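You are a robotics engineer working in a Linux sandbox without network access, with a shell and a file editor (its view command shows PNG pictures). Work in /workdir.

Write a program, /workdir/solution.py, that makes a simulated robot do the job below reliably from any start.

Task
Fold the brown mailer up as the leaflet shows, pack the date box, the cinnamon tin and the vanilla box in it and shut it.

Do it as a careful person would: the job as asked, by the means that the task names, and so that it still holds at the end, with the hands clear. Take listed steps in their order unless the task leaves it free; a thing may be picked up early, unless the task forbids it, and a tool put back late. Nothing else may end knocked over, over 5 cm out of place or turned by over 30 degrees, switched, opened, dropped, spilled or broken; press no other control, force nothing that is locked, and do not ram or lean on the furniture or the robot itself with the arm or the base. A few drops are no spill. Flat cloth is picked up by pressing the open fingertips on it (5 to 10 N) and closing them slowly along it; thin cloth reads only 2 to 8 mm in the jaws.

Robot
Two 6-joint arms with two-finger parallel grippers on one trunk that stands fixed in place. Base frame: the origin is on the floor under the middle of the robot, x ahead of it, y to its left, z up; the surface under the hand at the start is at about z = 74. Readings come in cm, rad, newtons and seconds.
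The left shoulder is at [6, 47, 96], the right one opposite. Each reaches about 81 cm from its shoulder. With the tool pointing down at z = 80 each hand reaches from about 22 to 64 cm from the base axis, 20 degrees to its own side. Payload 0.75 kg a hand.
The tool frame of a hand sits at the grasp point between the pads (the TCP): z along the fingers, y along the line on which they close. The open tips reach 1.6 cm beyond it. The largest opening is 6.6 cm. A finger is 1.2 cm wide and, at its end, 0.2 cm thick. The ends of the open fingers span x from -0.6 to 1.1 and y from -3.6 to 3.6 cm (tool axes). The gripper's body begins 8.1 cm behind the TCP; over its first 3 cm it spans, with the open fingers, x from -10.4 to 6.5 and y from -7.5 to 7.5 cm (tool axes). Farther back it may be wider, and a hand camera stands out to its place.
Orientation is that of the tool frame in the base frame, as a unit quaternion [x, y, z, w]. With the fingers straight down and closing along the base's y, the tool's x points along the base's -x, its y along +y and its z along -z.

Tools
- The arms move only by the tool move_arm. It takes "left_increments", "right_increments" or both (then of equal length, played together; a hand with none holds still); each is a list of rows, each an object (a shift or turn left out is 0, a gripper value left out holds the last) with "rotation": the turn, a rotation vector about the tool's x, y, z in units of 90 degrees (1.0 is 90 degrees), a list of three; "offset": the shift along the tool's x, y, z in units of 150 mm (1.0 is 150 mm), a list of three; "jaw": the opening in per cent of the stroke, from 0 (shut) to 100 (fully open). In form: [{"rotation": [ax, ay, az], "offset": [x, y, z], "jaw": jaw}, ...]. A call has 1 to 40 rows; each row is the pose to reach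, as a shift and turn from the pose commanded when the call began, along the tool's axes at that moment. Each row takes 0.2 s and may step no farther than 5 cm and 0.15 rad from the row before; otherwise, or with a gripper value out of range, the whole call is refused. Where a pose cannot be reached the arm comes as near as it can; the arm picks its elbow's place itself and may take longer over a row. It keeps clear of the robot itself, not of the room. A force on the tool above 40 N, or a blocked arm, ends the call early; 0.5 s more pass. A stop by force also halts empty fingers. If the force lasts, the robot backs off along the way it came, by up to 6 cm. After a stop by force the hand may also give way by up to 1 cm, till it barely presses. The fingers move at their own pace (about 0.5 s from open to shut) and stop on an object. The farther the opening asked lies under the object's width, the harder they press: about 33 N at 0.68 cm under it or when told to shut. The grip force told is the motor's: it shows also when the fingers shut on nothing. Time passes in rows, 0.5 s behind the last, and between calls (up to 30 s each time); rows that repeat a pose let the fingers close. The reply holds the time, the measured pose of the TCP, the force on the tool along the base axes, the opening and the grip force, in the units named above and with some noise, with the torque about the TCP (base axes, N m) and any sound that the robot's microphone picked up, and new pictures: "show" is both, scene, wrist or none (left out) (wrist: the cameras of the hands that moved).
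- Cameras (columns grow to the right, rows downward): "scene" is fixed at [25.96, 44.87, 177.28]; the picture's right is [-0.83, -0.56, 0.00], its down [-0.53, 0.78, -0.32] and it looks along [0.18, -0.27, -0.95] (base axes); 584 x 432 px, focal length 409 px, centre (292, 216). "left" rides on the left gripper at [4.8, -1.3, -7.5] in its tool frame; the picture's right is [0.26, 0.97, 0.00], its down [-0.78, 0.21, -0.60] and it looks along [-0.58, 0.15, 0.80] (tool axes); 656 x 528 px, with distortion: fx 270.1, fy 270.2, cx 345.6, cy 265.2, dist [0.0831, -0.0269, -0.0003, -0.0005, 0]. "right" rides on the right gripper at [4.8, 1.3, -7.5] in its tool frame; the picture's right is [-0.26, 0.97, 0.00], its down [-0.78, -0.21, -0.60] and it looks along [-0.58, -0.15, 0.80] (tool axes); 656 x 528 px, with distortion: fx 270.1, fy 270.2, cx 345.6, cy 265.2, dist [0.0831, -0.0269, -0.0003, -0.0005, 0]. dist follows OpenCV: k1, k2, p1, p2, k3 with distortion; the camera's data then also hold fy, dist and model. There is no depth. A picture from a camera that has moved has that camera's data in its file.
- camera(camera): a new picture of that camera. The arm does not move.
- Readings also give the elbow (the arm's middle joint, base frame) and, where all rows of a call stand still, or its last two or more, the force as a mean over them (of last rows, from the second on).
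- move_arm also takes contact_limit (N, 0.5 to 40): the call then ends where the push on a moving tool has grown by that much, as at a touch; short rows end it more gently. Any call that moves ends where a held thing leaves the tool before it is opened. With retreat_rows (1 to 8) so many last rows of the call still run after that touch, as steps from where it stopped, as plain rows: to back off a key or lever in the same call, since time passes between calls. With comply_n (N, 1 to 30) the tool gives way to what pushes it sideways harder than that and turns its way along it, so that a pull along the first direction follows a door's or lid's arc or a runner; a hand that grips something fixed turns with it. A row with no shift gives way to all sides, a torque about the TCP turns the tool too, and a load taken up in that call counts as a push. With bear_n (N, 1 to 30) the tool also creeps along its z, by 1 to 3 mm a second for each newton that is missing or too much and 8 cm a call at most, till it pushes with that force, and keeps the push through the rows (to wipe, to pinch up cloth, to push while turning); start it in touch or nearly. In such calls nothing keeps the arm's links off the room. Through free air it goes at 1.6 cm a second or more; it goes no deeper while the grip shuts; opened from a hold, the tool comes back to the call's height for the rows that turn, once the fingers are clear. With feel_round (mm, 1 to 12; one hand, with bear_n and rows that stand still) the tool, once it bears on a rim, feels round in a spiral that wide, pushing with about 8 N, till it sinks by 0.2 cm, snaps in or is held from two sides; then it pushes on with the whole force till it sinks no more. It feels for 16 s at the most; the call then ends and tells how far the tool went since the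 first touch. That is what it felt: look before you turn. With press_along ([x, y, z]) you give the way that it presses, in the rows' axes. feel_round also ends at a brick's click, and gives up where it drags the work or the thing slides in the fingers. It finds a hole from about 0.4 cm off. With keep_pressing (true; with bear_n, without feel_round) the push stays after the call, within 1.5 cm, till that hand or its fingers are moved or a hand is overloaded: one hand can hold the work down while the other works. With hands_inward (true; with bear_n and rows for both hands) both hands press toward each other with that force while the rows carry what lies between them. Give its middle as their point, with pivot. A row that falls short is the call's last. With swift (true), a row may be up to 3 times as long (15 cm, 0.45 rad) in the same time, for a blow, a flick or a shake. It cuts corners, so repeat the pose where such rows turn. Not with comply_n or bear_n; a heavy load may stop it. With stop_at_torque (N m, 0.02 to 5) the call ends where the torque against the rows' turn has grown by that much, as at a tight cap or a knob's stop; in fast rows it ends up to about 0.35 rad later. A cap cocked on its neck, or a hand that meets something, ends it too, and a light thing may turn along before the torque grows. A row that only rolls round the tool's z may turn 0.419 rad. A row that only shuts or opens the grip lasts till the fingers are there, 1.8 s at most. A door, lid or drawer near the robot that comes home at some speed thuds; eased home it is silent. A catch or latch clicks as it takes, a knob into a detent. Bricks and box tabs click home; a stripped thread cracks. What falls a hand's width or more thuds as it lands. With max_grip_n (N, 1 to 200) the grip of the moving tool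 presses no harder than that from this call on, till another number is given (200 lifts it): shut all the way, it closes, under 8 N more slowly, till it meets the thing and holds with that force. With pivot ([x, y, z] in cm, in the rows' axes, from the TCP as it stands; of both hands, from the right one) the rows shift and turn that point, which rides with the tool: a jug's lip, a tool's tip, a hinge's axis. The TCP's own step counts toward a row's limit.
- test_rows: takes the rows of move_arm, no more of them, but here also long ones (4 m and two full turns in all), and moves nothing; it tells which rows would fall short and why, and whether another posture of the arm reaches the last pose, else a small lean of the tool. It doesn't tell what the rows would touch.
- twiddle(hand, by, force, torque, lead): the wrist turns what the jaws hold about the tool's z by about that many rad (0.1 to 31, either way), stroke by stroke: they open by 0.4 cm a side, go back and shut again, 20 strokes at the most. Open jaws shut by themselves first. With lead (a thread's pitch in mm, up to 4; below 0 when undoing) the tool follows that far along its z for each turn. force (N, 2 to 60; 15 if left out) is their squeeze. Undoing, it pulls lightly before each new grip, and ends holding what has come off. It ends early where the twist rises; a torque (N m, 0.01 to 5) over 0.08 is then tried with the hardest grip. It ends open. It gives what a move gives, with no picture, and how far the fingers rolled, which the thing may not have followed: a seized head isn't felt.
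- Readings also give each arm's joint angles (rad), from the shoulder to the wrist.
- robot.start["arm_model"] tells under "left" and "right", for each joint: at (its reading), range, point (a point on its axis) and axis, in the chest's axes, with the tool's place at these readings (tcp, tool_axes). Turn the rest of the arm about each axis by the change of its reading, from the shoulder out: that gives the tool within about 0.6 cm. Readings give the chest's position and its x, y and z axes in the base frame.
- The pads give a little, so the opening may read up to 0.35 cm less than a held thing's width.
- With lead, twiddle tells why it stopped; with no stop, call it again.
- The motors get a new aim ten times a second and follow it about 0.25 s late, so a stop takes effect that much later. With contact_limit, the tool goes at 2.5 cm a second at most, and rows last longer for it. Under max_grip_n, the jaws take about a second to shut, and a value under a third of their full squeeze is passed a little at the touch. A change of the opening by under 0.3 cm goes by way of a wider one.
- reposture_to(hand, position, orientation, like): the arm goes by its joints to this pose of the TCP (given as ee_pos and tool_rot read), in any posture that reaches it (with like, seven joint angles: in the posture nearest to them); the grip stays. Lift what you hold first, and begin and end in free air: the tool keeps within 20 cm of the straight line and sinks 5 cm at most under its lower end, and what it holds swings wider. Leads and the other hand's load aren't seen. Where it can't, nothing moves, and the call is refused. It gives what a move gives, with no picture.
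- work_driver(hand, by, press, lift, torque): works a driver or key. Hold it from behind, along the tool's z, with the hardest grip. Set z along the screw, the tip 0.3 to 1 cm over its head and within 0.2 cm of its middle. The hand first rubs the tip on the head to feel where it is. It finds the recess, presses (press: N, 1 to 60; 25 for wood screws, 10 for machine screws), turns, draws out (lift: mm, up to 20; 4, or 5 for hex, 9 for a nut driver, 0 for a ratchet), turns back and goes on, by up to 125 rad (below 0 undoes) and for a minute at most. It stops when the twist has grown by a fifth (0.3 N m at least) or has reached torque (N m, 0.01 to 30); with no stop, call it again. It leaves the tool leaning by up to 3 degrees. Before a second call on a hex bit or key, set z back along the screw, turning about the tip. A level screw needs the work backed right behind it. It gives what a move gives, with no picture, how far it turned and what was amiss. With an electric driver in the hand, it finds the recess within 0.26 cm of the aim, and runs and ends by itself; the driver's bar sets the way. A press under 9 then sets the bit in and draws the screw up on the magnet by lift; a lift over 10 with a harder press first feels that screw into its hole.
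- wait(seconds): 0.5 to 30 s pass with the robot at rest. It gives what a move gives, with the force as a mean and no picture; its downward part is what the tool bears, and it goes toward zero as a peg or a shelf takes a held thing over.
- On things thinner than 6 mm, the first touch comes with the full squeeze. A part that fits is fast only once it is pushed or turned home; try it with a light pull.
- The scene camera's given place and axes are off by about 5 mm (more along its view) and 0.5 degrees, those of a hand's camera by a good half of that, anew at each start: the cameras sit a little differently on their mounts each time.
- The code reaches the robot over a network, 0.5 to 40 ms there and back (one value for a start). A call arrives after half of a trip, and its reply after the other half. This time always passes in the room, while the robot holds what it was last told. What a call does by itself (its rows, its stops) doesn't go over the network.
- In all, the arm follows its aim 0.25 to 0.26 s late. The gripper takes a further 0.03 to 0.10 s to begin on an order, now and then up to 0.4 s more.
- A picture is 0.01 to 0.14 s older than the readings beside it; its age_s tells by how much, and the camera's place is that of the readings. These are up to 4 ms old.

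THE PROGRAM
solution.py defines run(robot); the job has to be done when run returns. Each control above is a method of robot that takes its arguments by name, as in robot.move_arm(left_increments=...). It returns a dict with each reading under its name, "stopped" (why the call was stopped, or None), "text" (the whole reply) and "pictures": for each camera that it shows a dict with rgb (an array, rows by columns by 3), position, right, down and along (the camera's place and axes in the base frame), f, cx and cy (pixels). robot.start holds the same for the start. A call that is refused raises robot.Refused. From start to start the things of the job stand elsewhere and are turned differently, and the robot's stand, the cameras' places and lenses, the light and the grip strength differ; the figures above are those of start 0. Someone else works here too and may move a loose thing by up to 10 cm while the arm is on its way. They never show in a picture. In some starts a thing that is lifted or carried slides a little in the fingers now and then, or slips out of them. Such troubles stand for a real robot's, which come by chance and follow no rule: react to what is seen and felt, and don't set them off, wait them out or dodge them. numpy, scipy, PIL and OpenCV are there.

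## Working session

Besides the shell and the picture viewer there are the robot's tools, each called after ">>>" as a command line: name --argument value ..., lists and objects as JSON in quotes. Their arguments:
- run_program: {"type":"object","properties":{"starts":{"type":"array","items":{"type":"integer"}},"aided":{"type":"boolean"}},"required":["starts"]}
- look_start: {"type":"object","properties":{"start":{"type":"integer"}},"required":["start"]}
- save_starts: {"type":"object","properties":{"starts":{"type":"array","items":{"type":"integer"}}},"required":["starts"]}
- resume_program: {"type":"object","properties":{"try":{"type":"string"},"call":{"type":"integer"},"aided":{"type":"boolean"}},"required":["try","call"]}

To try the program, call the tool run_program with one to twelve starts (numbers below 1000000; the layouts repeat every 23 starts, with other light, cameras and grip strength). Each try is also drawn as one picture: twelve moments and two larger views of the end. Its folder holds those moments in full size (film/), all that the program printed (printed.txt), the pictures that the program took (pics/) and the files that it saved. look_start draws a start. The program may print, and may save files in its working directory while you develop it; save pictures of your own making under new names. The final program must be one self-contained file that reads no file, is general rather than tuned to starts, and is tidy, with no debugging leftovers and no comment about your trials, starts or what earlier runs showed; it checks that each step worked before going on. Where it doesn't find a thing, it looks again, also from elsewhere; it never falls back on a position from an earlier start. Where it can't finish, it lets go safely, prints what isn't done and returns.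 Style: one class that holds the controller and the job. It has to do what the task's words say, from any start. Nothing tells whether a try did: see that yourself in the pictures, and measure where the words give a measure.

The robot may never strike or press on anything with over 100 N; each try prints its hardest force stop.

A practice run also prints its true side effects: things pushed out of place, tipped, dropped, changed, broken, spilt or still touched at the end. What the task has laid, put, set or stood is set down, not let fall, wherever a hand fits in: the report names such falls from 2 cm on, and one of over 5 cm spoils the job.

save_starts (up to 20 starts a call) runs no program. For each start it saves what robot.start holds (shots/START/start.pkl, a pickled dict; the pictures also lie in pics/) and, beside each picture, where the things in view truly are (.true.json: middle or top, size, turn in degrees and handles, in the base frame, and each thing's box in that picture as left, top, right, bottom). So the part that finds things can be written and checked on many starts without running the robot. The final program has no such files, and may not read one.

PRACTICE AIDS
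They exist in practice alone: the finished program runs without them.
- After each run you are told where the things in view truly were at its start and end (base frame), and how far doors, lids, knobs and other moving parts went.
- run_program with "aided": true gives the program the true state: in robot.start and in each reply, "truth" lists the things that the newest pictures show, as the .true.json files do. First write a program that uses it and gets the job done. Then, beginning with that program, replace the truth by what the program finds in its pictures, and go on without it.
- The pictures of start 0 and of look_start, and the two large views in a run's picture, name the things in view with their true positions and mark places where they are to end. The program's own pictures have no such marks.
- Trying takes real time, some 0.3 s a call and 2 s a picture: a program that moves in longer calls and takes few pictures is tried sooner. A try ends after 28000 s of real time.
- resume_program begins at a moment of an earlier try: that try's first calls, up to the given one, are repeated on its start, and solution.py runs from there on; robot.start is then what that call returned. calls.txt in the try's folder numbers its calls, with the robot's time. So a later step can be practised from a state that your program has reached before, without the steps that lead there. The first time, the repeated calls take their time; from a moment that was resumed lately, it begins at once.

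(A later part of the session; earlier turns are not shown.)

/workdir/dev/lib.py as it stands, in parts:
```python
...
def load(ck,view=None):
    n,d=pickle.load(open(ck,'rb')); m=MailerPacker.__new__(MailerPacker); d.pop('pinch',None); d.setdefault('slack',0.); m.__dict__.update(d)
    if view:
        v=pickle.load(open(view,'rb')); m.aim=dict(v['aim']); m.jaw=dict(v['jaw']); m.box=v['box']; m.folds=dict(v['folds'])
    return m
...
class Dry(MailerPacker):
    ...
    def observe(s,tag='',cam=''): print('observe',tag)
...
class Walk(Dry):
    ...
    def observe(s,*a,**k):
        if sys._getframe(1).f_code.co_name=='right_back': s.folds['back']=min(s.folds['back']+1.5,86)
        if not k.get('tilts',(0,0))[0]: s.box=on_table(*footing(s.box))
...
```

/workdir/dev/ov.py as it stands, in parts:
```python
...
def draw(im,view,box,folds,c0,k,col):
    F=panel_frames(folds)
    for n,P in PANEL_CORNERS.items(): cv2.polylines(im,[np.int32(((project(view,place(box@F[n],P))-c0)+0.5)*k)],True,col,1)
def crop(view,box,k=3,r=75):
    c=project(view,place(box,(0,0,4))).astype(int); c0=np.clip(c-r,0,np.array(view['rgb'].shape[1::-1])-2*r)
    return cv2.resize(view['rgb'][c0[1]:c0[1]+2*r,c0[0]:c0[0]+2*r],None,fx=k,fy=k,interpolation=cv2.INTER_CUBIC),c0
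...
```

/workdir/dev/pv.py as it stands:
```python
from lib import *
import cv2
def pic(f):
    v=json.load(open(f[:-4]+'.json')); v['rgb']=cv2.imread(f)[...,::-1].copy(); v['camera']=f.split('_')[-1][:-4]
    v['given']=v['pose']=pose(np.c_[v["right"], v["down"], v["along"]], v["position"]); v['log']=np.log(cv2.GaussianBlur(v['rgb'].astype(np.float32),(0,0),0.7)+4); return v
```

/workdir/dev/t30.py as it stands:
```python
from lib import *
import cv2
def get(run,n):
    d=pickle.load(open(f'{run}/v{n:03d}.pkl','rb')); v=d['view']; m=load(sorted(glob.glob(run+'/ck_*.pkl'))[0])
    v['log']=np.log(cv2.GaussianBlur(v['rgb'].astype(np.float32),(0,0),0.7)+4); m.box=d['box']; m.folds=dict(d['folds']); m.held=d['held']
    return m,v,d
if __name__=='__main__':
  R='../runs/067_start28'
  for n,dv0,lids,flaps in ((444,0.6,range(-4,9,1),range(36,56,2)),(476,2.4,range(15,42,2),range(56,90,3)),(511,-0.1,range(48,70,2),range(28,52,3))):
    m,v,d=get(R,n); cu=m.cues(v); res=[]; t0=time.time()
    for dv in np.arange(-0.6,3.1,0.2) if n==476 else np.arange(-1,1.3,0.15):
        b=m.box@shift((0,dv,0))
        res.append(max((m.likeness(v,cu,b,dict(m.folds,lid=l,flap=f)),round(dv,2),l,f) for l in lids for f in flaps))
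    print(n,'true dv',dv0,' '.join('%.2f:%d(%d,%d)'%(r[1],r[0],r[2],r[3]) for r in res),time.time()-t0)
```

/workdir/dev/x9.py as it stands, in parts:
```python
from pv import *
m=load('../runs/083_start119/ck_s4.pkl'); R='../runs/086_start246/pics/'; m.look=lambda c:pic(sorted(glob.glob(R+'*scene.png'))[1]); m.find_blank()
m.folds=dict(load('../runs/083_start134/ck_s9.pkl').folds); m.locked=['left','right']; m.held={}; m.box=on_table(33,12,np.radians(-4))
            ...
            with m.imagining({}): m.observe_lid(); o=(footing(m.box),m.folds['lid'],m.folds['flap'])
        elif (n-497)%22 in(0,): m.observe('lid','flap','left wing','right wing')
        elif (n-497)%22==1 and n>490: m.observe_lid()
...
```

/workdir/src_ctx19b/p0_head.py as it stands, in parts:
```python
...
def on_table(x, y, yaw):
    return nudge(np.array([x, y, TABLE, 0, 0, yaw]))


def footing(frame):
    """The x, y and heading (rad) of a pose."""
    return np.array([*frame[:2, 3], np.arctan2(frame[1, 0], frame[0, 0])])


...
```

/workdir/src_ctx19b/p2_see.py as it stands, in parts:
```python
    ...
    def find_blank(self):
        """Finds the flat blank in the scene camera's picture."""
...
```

```bash
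cd /workdir; cat src/p6_work.py; cat src/p2_see.py
```

```text
    # ------------------------------------------------------------------------------ pinching and pushing

    def pinch_plans(self, name, spots, headings, then=(), opening=5.0, rolls=(90, -90)):
        """Ways to take a panel that stands free between the fingers, and then to take it through states."""
        for heading, spot, roll in itertools.product(headings, spots, rolls):
            pinch = self.pinch_pose(spot, heading, roll)
            there = self.panel(name) @ pinch
            steps = [(there @ shift((0, 0, -back)), opening, {}) for back in (7, 3.5, 0)]
            yield {"steps": steps + self.held_steps(name, pinch, [{}, *then]), "touch": self.neighbours(name)}

    def neighbours(self, name):
        """A panel and those that go on from it in its plane."""
        return [name] + [other for other, (parent, *_) in PANELS.items()
                         if parent == name and abs(self.folds[other]) < 30
                         or other == PANELS[name][0] and abs(self.folds[name]) < 30]

    def holding_steps(self, hand, name, states):
        """The steps that take the panel which a hand holds through states."""
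        return self.held_steps(name, np.linalg.inv(self.panel(name)) @ self.aimed(hand), states)

    def against(self, name, state, frame, jaw, face=-1):
        """The tool's pose, shifted till the fingers just touch a panel's outer face (or, with 1, its inner one)."""
        panel, half = self.panel(name, state), FINE_FINGER[0] + (0, jaw / 2, 0)
        points = place(np.linalg.inv(panel) @ frame, np.vstack([half, half * (1, -1, 1)]))
        gap = (face * (points[over_panel(name, points), 2] - CARD / 2)).min(initial=9) - CARD / 2
        return shift(-face * gap * panel[:3, 2]) @ frame

    def push_plans(self, name, spots, states, facings, force, off=1.5, also=(), jaw=0):
        """Ways to take a panel through states with the fingertips on its outer face, on one spot or on one for each
        state. Facings are the tool's heading, tilt and roll in the mailer's frame, evenly spread over the states."""
        states = [dict(state, push=force * (k > 0) * self.panel(name, state)[:3, 2]) for k, state in enumerate(states)]
        spots = np.broadcast_to(spots, (len(states), 2))
        for course in facings:
            along = np.linspace(0, len(course) - 1, len(states))
            course = [np.interp(along, range(len(part)), part) for part in zip(*course)]
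            frames = [pose((self.box @ tool((0, 0, 0), *facing))[:3, :3], place(self.panel(name, state), (*spot, 0)))
                      for state, spot, *facing in zip(states, spots, *course)]
            steps = [(self.against(name, state, frame @ shift(-TIP), jaw), jaw, state)
                     for frame, state in zip(frames, states)]
            near = shift(-off * self.panel(name, states[0])[:3, 2]) @ steps[0][0]
            yield {"steps": [(near @ shift((0, 0, -5)), jaw, {}), (near, jaw, {})] + steps, "touch": [name, *also]}

    def ear_push_plans(self, side, wall):
        """Ways to push an ear in, well past a right angle, with the hand's camera turned away from the wing. On the
        back ear the fingers begin low down, or they would push the wall over and the ear would dig into the side."""
        ear, sign = f"{side} {wall} ear", 1 if wall == "back" else -1
        inward, toward = 90 + 90 * SIDE[side], -SIDE[side] * sign
        tilts, last, roll, lowest = ((45, 54), 30, 180, 8.3) if sign > 0 else ((35, 35), 15, -90 * SIDE[side], 10.2)
        facings = [((inward + toward * first, tilts[0], roll), (inward + toward * last, tilts[1], roll))
                   for first in (-10, 3, 14, 25)]
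        angles = np.linspace(self.folds[ear], 149, 9)
        spots = [(14.6 * SIDE[side], sign * np.interp(angle, (40, 130), (lowest, 10.2))) for angle in angles]
        return self.push_plans(ear, spots, [{ear: angle} for angle in angles], facings, 2.0)

    def righting_plans(self):
        """Ways to push the back wall up by the lid, in small steps."""
        states = [{"back": angle} for angle in np.arange(min(self.folds["back"], UPRIGHT) - 3, UPRIGHT + 3, 1.5)]
        facings = [[facing] for facing in itertools.product((-40, -25, -15), (50, 35), (90, 180))]
        return self.push_plans("lid", (-8.2, 16), states, facings, 1.0, also=["left wing", "back"])

    def roll_plans(self, side):
        """Ways to stand a side's outer wall up, to roll its inner wall over and to squeeze the two together.
        The leading finger does both; if the side is curled already, the trailing finger raises it."""
        sign, (outer, top, inner) = SIDE[side], side_creases(side)
        rolled = min((self.folds[top] + self.folds[inner]) / 2, 60)
        curled = rolled > 25
        states = [{outer: angle, top: rolled, inner: rolled} for angle in np.linspace(self.folds[outer], 90, 5)]
        states += [{outer: 90, top: angle, inner: angle} for angle in (*np.linspace(rolled, 70, 8)[1:], 80, 90)]
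        touch = [outer, top, inner, f"{side} front ear", f"{side} back ear"]
        for skew in (12, 16, 9):
            steps = []
            for k, state in enumerate(states):
                wall, flap = self.panel(outer, state), self.panel(inner, state)
                facing = wall @ self.pinch_pose((0, 0), 90 + sign * (90 - skew), -90)
                leading = np.sign(facing[:3, 1] @ wall[:3, 2]) / 2
                spot = place(flap, (22.8 * sign, ROLL_AT, 0))
                height, _, across = place(np.linalg.inv(wall), spot)
                spare = 0.2 if curled else np.interp(state[top], (45, 55, 80), (9, 1.5, 0))
                jaw = min(STROKE * min(k / 4 + curled, 1), across + spare)
                frame = pose(facing[:3, :3], spot) @ shift(-TIP - (0, leading * jaw, 0))
                if curled and (k < 5 or abs(height) > 16.6):
                    jaw, leaning = 5.2, turn(wall[:3, 1], 15 * sign) @ facing
                    spot = place(wall, (16.2 * sign, ROLL_AT, 0))
                    frame = pose(leaning[:3, :3], spot) @ shift((0, leading * jaw, 0) - TIP)
                elif state[top] < 30:
                    frame = self.against(inner, state, frame, jaw)
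                steps.append((frame, jaw, dict(state, push=2.5 * (state[top] < 70 and not curled) * flap[:3, 2])))
            near = shift(-(0.8 * self.panel(outer) if curled else 1.5 * self.panel(inner))[:3, 2]) @ steps[0][0]
            yield {"steps": [(frame, steps[0][1], {}) for frame in (near @ shift((0, 0, -5)), near)] + steps,
                   "touch": touch, "avoid": [name for name in PANELS if name not in touch + self.moved_by(["lid"])],
                   "later": [self.straddling(side, steps[-1][0], 3.6, 0.9, lean) for lean in (4, -17)]}

    def straddling(self, side, upright, height, gap, lean=0):
        """The tool's pose, leaning from an upright one, with a side wall between fingers that are this far apart."""
        sign, foot = SIDE[side], place(self.box, (10.47 * SIDE[side], ROLL_AT, height))
        inward = -sign * np.sign(upright[:3, 1] @ self.box[:3, 0])
        frame = pose(upright[:3, :3], foot) @ shift((0, inward * gap / 2, 0) - TIP)
        return turn(self.box[:3, 1], sign * lean, foot) @ frame

    def flap_plans(self, side, resting):
        """Ways to scoop up a side's flap while the mailer is lifted, and to raise it once the mailer rests again."""
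        sign, outer, inner = SIDE[side], f"{side} outer", f"{side} inner"
        for angle, entry, roll in itertools.product((45, 55), (0, 15, -15), (90, -90)):
            pinch = self.pinch_pose((22.5 * sign, -2.5), 90 + 90 * sign + entry, roll)
            under = shift((STROKE - CARD) / 2 * UP) @ pinch
            steps = self.scoop_steps(inner, pinch, 3.0, {outer: angle})[:3]
            tip = TIP - (0, np.sign(steps[0][0][2, 1]) * STROKE / 2, 0)
            for raised in np.arange(5, 86, 10):
                state = {**(resting if raised > 20 else {}), outer: raised}
                frame = self.panel(inner, {**state, outer: max(raised, angle)}) @ under
                spot = place(self.panel(inner, state), (sign * np.interp(raised, (0, angle), (24.3, 22.5)), -2.5, 0))
                steps.append((pose(frame[:3, :3], spot) @ shift(-tip), STROKE, state))
            yield {"steps": steps, "touch": [outer, f"{side} top", inner]}

    @staticmethod
    def creased(angle):
        """The back wall folded forward, with its ears bent out of the side walls' way."""
        ears = np.interp(angle, (100, 150), (0, -55))
        return {"back": angle, "left back ear": ears, "right back ear": ears}

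    def ramp_plans(self):
        """Ways to hold the right fingers where the right back ear comes down on them and is bent back."""
        ear, last = "right back ear", self.creased(CREASE)
        for tilt, heading, roll in itertools.product((60, 55, 64), (180, 165, 195), (180, 0)):
            facing = self.box @ tool((0, 0, 0), heading, tilt, roll)
            frame = pose(facing[:3, :3], place(self.panel(ear, last), (13.3, 10.4, CARD))) @ shift(-TIP)
            frame = self.against(ear, last, frame, 0, 1)
            steps = [(frame, 0, self.creased(angle)) for angle in np.linspace(90, CREASE, 12)]
            yield {"steps": [(frame @ shift((0, 0, -6)), 0, {})] + steps, "touch": [ear, "right outer"]}

    def wall_plans(self, side):
        """Ways to take a side's double wall between the fingers, from above."""
        for roll, tilt in itertools.product((180, 0) if side == "right" else (180,), (0, 8, -8, 16)):
            grip = self.box @ tool((9.98 * SIDE[side], -1, 3.6), 90, tilt, roll)
            yield {"steps": [(grip @ shift((0, 0, -back)), 4, {}) for back in (8.5, 4.5, 0)] + [(grip, 0, {})],
                   "touch": [f"{side} {name}" for name in SIDE_PANELS if name != "wing"]}

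    def berths(self, name):
        """Where a good's foot may be set down in the mailer. The hand fits in only with its fingers closing along
        the mailer, so the wide goods lie across; the long one lies along on top, and is leaned to get it there."""
        length, width, _ = GOODS[name]
        height = CARD + sum(GOODS[other][2] for other in self.packed)
        if lies_across(name):
            spots = [shift((0, 0.3 + part * (11.2 - length), height)) @ turn(UP, 90) for part in (0, -0.2, -0.45, 0.2)]
        else:
            leaning = turn((1, 0, 0), 20, (0, -width / 2, 0))
            spots = [shift((u, v, height)) @ leaning for u in (0, 0.5, -0.5) for v in (0, -0.5, 0.5)]
        return [self.box @ spot @ turn(UP, flip) for spot in spots for flip in (0, 180)]

    def setting_plans(self, name, in_hand):
        """Ways to set a good down in the mailer, given its pose in the tool's frame."""
        for berth in self.berths(name):
            setting = berth @ np.linalg.inv(in_hand)
            over = shift((TABLE + 10 - berth[2, 3]) * UP) @ setting
            way = shift(-7 * self.box[:3, 1]) @ over, over, shift(UP) @ setting, setting
            yield {"steps": [(frame, GOODS[name][1] + 0.6, {}) for frame in way]}

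    def taking_plans(self, name):
        """Ways to take a good from where it lies, in a grip with which it can be set down in the mailer."""
        opening = min(GOODS[name][1] + 2.4, STROKE)
        grips = ((25, 0.9), (25, 0), (30, 0.9), (20, 0)) if lies_across(name) else ((0, 0), (12, 0), (24, 0))
        for tilt, ahead in grips:
            grip = tool((ahead, 0, 0.55), 0, tilt, 180)
            if next(self.vetted("right", self.setting_plans(name, np.linalg.inv(grip)), margin=0.1), None):
                for flip in (0, 180):
                    taking = self.goods[name] @ turn(UP, flip) @ grip
                    yield {"steps": [(shift(rise * UP) @ taking, opening, {}) for rise in (8.5, 2.5, 0)],
                           "in hand": np.linalg.inv(grip)}

    def closing_states(self):
        """The lid is pushed a little and the flap is bent in; then the lid comes down, with the flap well behind the
        front wall. A lid that has been down before is pushed farther, or it would not back the flap."""
        lids = (*np.linspace(np.interp(self.folds["lid"], (0, 25, 35), (7, 40, 49)), 50, 7), 55, 60, 66, 74, 82, 90)
        flaps = np.interp(lids, (7, 50, 58, 66, 74, 90), (106, 124, 124, 114, 106, 90))
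        bending = np.linspace((lids[0], self.folds["flap"]), (lids[0], flaps[0]), 5)[:-1]
        return [{"lid": lid, "flap": flap} for lid, flap in (*bending, *zip(lids, flaps))]

    def lid_plans(self, states):
        """Ways to push the lid down through states."""
        first = 70 - 0.5 * max(states[0]["lid"] - 7, 0)
        facings = [((heading, first, roll), (heading, 20, roll)) for heading in (-90, -80, -100) for roll in (180, 0)]
        return self.push_plans("lid", (0, 22.5), states, facings, 2.0, 2.5, also=["flap"], jaw=5)

    def tuck_plans(self, states):
        """Ways to bend the flap down with a level finger laid over its edge, to keep it bent with the fingertip and to
        guide it down behind the front wall."""
        slopes = np.radians([min(state["lid"] + state["flap"], 100) for state in states])
        spots = np.c_[np.zeros(14), 32.2 - 2.1 * np.sin(slopes) + 0.8 * np.cos(slopes) - np.r_[np.zeros(12), 0.5, 1.1]]
        tilts = np.interp([state["lid"] for state in states], (7, 36), (88, 72))
        for heading, roll, less in itertools.product((85, 70), (0, 180), (0, 8)):
            facings = np.c_[np.full(14, heading), tilts - less, np.full(14, roll)]
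            yield from self.push_plans("flap", spots, states, [facings], 2.0)

    def squaring_plans(self):
        """Ways to push the front wall upright from outside."""
        facings = [[facing] for facing in itertools.product((90, 70), (60, 50, 70), (0, 180))]
        states = [{"front": angle} for angle in (82, 87, 91)]
        return self.push_plans("front", (3, -11.8), states, facings, 3.0, also=["lid", "flap"])
    # ----------------------------------------------------------------------------------------- seeing

    def look(self, camera):
        """A new picture, with its camera's calibrated pose."""
        view = dict(self.robot.camera(camera=camera)["pictures"][camera], camera=camera)
        view["given"] = pose(np.c_[view["right"], view["down"], view["along"]], view["position"])
        if camera in HANDS:
            view["readings"] = self.joints(camera) - self.zero[camera]
            view["given"] = np.linalg.inv(self.forward(camera, view["readings"])) @ view["given"]
        view["log"] = np.log(cv2.GaussianBlur(view["rgb"].astype(np.float32), (0, 0), 0.7) + 4) - self.cast[camera]
        return self.posed(view)

    def posed(self, view):
        """A view with its camera's pose as the calibration has it."""
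        camera = view["camera"]
        frame = view["given"] @ nudge(self.mount[camera])
        if camera in HANDS:
            frame = self.forward(camera, view["readings"] + self.zero[camera]) @ frame
        return dict(view, pose=frame)

    @staticmethod
    def card_shade(view, brown_spots):
        """An image in which card is higher than the table, and the mask of where it is one or the other."""
        red, green, blue = np.moveaxis(view["log"], -1, 0)
        hue, warmth = 0.7 * (green - blue) - (red - green), red - blue
        pixels = project(view, brown_spots)
        values = np.array([sample(image, pixels, 0) for image in (hue, warmth, green)])
        usual = np.median(values[:, (values[1] > 0.15) & (values[2] > 3.9)], axis=1)
        brown = (np.abs(hue - usual[0]) < 0.17) & (np.abs(warmth - usual[1]) < 0.27) & (green > usual[2] - 0.8)
        return hue + 0.12 * green, brown

    @staticmethod
    def match_edges(view, shade, usable, points, normals, reach, least):
        """Searches across the model's edges for the steepest fall of `shade`. Returns the points that found
        one, the pixels of those falls and the edges' normals in the picture."""
        pixels = project(view, points)
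        run = project(view, points + 0.1 * np.cross(UP, normals)) - pixels
        across = unit(run[:, ::-1] * (1, -1) + 1e-9)
        across *= np.sign(((project(view, points + 0.1 * normals) - pixels) * across).sum(1))[:, None]
        line = pixels[:, None] + across[:, None] * np.arange(-reach - 3, reach + 4)[:, None]
        windows = np.lib.stride_tricks.sliding_window_view
        fall = windows(sample(shade, line), 7, 1) @ np.array([1, 1, 1, 0, -1, -1, -1]) / 3
        fall *= windows(sample(usable.astype(np.float32), line) > 0.9, 7, 1)[..., [0, -1]].all(-1)
        best = fall[:, 1:-1].argmax(1) + 1
        before, peak, after = (fall[np.arange(len(best)), best + k] for k in (-1, 0, 1))
        offset = best - reach + np.clip((before - after) / np.minimum(2 * (before - 2 * peak + after), -1e-6), -1, 1)
        found = peak > least
        return points[found], (pixels + across * offset[:, None])[found], across[found]

    @staticmethod
    def misses(view, match, moved=np.eye(4)):
        """By how many pixels the model's edges miss those that they were matched with."""
        points, pixels, across = match
        return ((project(view, place(moved, points)) - pixels) * across).sum(1)

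    @staticmethod
    def blank_edges(step=0.6):
        """Points on the flat blank's outline, and the outward normals there."""
        corners = HALF_OUTLINE + [(-u, v) for u, v in HALF_OUTLINE[-2::-1]]
        points, normals = along_edges(corners, step)
        return points + CARD * UP, normals

    def search_blank(self, view, middle, span, yaws):
        """The pose at which the flat blank's outline best fits a picture laid on the table."""
        cell, half = 0.4, 85
        steps = np.arange(-half - round(span / cell), half + round(span / cell) + 1) * cell
        grid = np.stack(np.broadcast_arrays(middle[0] + steps, middle[1] + steps[:, None], TABLE + CARD), -1)
        shade, brown = self.card_shade(view, grid[half:-half:2, half:-half:2].reshape(-1, 3))
        pixels = project(view, grid)
        flat = cv2.GaussianBlur(sample(shade, pixels), (0, 0), 1.0)
        usable = cv2.erode((sample(brown, pixels, 0) > 0).astype(np.float32), np.ones((5, 5)))
        slopes = np.clip(np.stack(np.gradient(flat)[::-1], -1), -0.025, 0.025) * usable[..., None]
        slopes = cv2.GaussianBlur(slopes, (0, 0), 1.2)
        points, normals = self.blank_edges()
        results = []
        for yaw in yaws:
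            template = np.zeros((2 * half + 1, 2 * half + 1, 2), np.float32)
            column, row = (np.round(points @ about_z(yaw).T / cell).astype(int)[:, :2] + half).T
            template[row, column] = -(normals @ about_z(yaw).T)[:, :2]
            _, score, _, (column, row) = cv2.minMaxLoc(cv2.matchTemplate(slopes, template, cv2.TM_CCORR))
            results.append((score, *grid[row + half, column + half, :2], yaw))
        return on_table(*max(results)[1:])

    def fit_blank(self, view, frame, freedom):
        """Refines where the flat blank lies as this view has it. Returns that pose and the matched edges."""
        points, normals = self.blank_edges()
        shade, brown = self.card_shade(view, place(frame, points * 0.6))
        scale = view["f"] / np.linalg.norm(view["pose"][:3, 3] - frame[:3, 3])
        local = dict(view, pose=np.linalg.inv(frame) @ view["pose"])
        change = np.zeros(6)
        for reach in (1.6, 1.1, 0.7, 0.4, 0.3):
            reach = max(round(reach * scale), 3)
            moved = dict(view, pose=np.linalg.inv(nudge(change * freedom)) @ local["pose"])
            match = self.match_edges(moved, shade, brown, points, normals, reach, 0.04)
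            change = least_squares(lambda x: np.r_[self.misses(local, match, nudge(x * freedom)), x], change,
                                   loss="cauchy", f_scale=max(reach / 5, 0.7)).x
        good = np.abs(self.misses(local, match, nudge(change * freedom))) < 1.5
        return frame @ nudge(change * freedom), tuple(part[good] for part in match)

    def find_blank(self):
        """Finds the flat blank in the scene camera's picture."""
        view = self.look("scene")
        frame = self.search_blank(view, (42, 15), 32, np.radians(np.arange(0, 360, 4)))
        frame, match = self.fit_blank(view, frame, np.array([1, 1, 0, 0, 0, 0.1]))
        require(len(match[0]) >= 70, "the blank is not to be seen")
        self.box = frame
        self.learn_tints(view)
        return view, match

    def balance(self, view):
        """Learns a camera's colour cast from its view of the flat blank."""
        pixels = project(self.posed(view), place(self.box, 0.6 * self.blank_edges()[0]))
        card = np.array([sample(channel, pixels, 0) for channel in np.moveaxis(view["log"], -1, 0)])
        brown = (card[0] - card[2] > 0.15) & (card[1] > 3.9)
        require(brown.any(), "the blank is not to be seen")
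        self.cast[view["camera"]] += np.median((card - card[1])[:, brown], axis=1) - CARD_TINT

    def match_fingers(self, views):
        """The edges of the open fingertips in a hand's pictures, in the tool's frame."""
        hand = views[0]["camera"]
        mirror = np.array([1, -SIDE[hand], 1])
        edges = [along_edges(corners, 0.08, 0.5) for corners in FINGER_OUTLINES]
        points, normals = (np.vstack(part) for part in zip(*edges))
        points, normals = (points + TIP[2] * UP) * mirror, -normals * mirror
        dark = -np.sqrt(np.mean([view["rgb"].max(2) for view in views], 0)).astype(np.float32)
        local, change = dict(views[0], pose=views[0]["given"]), np.zeros(3)
        for reach in (20, 10, 5):
            moved = dict(local, pose=shift(-change) @ local["pose"])
            match = self.match_edges(moved, dark, dark < 0, points, normals, reach, 1.0)
            change = least_squares(lambda x: np.r_[self.misses(local, match, shift(x)), x], change,
                                   loss="cauchy", f_scale=reach / 4).x
        return match

    def adjust(self, sightings, fingers):
        """Fits the joints' zeros, the cameras' mounts and the blank's pose to all that was seen of it."""
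        spread = np.r_[[0.03] * 12, ([0.3] * 3 + [0.008] * 3) * 2, 0.5, 0.5, 1.0, [0.008] * 3, 2, 2, 0.05]
        start = self.box

        def errors(scaled):
            values = scaled * spread
            self.zero["left"], self.zero["right"], self.mount["left"], self.mount["right"], self.mount["scene"] = (
                values[:30].reshape(5, 6))
            self.box = start @ nudge(np.array([*values[30:32], 0, 0, 0, values[32]]))
            blank = [self.misses(self.posed(view), match, self.box) for view, match in sightings]
            tips = [2 * self.misses(dict(view, pose=view["given"] @ nudge(self.mount[view["camera"]])), match)
                    for view, match in fingers]
            return np.concatenate(blank + tips)

        def softened(scaled):
            error = errors(scaled)
            return np.r_[error / (1 + (error / 2) ** 2) ** 0.25, 6 * scaled]

        before = dict(self.zero)
        error = errors(least_squares(softened, np.zeros(len(spread)), max_nfev=30).x)
        for hand in HANDS:
            self.aim[hand] = self.aim[hand] + self.zero[hand] - before[hand]
        return np.median(np.abs(error))
```

```bash
cd /workdir/dev; cat > y1.py <<'E'
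from pv import *
from ov import draw,crop
m=load('../runs/083_start119/ck_s4.pkl'); R='../runs/087_start258/pics/'; m.look=lambda c:pic(sorted(glob.glob(R+'*scene.png'))[1]); m.find_blank()
m.folds=dict(load('../runs/083_start134/ck_s4.pkl').folds); m.locked=['left','right']; m.held={}; m.box=on_table(35,18,np.radians(64))
ims=[]
for n,ask in ((351,()),(352,()),(380,('right wing',)),(381,()),(403,('left wing',)),(404,('left wing',)),(413,('left wing',)),(414,()),(424,('left wing',)),(434,()),(435,()),(459,()),(464,()),(565,()),(566,())):
    v=pic(R+'%03d_scene.png'%n); m.look=lambda c:v
    if n==434: m.box=on_table(33,11,np.radians(-5))
    m.observe(*ask); print(n,footing(m.box),{k:round(m.folds[k]) for k in('back','lid','flap','left wing','right wing')})
    a,c0=crop(v,m.box,2,70); b=a.copy(); draw(b,v,m.box,m.folds,c0,2,(255,255,0)); cv2.putText(b,str(n),(5,20),0,0.6,(255,255,255),2); ims.append(np.vstack([a,b]))
cv2.imwrite('v.png',np.vstack([np.hstack(ims[i:i+5]) for i in (0,5,10)])[...,::-1])
E
OMP_NUM_THREADS=1 python3 y1.py; sed -n '345,440p' ../runs/087_start258/calls.txt | cut -c1-150 | grep -n "camera\|wait"
```

```text
351 [34.31 16.31  1.1 ] {'back': 90, 'lid': 0, 'flap': 0, 'left wing': 1, 'right wing': 3}
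352 [34.31 16.31  1.1 ] {'back': 90, 'lid': 0, 'flap': 0, 'left wing': 1, 'right wing': 3}
380 [34.32 16.42  1.12] {'back': 90, 'lid': 0, 'flap': 0, 'left wing': 1, 'right wing': 5}
381 [34.32 16.42  1.12] {'back': 90, 'lid': 0, 'flap': 0, 'left wing': 1, 'right wing': 5}
403 [34.17 16.43  1.14] {'back': 90, 'lid': 0, 'flap': 0, 'left wing': 84, 'right wing': 5}
404 [34.17 16.43  1.14] {'back': 90, 'lid': 0, 'flap': 0, 'left wing': 85, 'right wing': 5}
413 [34.2  16.49  1.1 ] {'back': 90, 'lid': 0, 'flap': 0, 'left wing': 82, 'right wing': 5}
414 [34.2  16.49  1.1 ] {'back': 90, 'lid': 0, 'flap': 0, 'left wing': 82, 'right wing': 5}
424 [33.97 16.6   1.11] {'back': 90, 'lid': 0, 'flap': 0, 'left wing': 82, 'right wing': 5}
434 [33.01  8.68 -0.07] {'back': 90, 'lid': 0, 'flap': 0, 'left wing': 82, 'right wing': 5}
435 [33.01  8.68 -0.07] {'back': 90, 'lid': 0, 'flap': 0, 'left wing': 82, 'right wing': 5}
459 [33.01  8.68 -0.07] {'back': 90, 'lid': 0, 'flap': 0, 'left wing': 82, 'right wing': 5}
464 [33.33 11.96 -0.  ] {'back': 90, 'lid': 0, 'flap': 0, 'left wing': 82, 'right wing': 5}
565 [33.49 12.32 -0.04] {'back': 90, 'lid': 0, 'flap': 0, 'left wing': 82, 'right wing': 5}
566 [33.49 12.2  -0.04] {'back': 90, 'lid': 0, 'flap': 0, 'left wing': 82, 'right wing': 5}
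1:345 580.5 s camera
8:352 605.2 s wait
13:357 612.8 s camera
22:366 623.0 s camera
23:367 623.9 s camera
28:372 628.7 s camera
32:376 633.8 s camera
33:377 634.0 s camera
38:382 655.0 s wait
43:387 661.4 s camera
45:389 662.7 s camera
53:397 675.1 s camera
54:398 675.5 s camera
59:403 680.5 s camera
68:412 691.6 s camera
73:417 699.0 s camera
78:422 704.2 s camera
83:427 709.9 s camera
95:439 725.4 s camera
96:440 726.4 s camera
```

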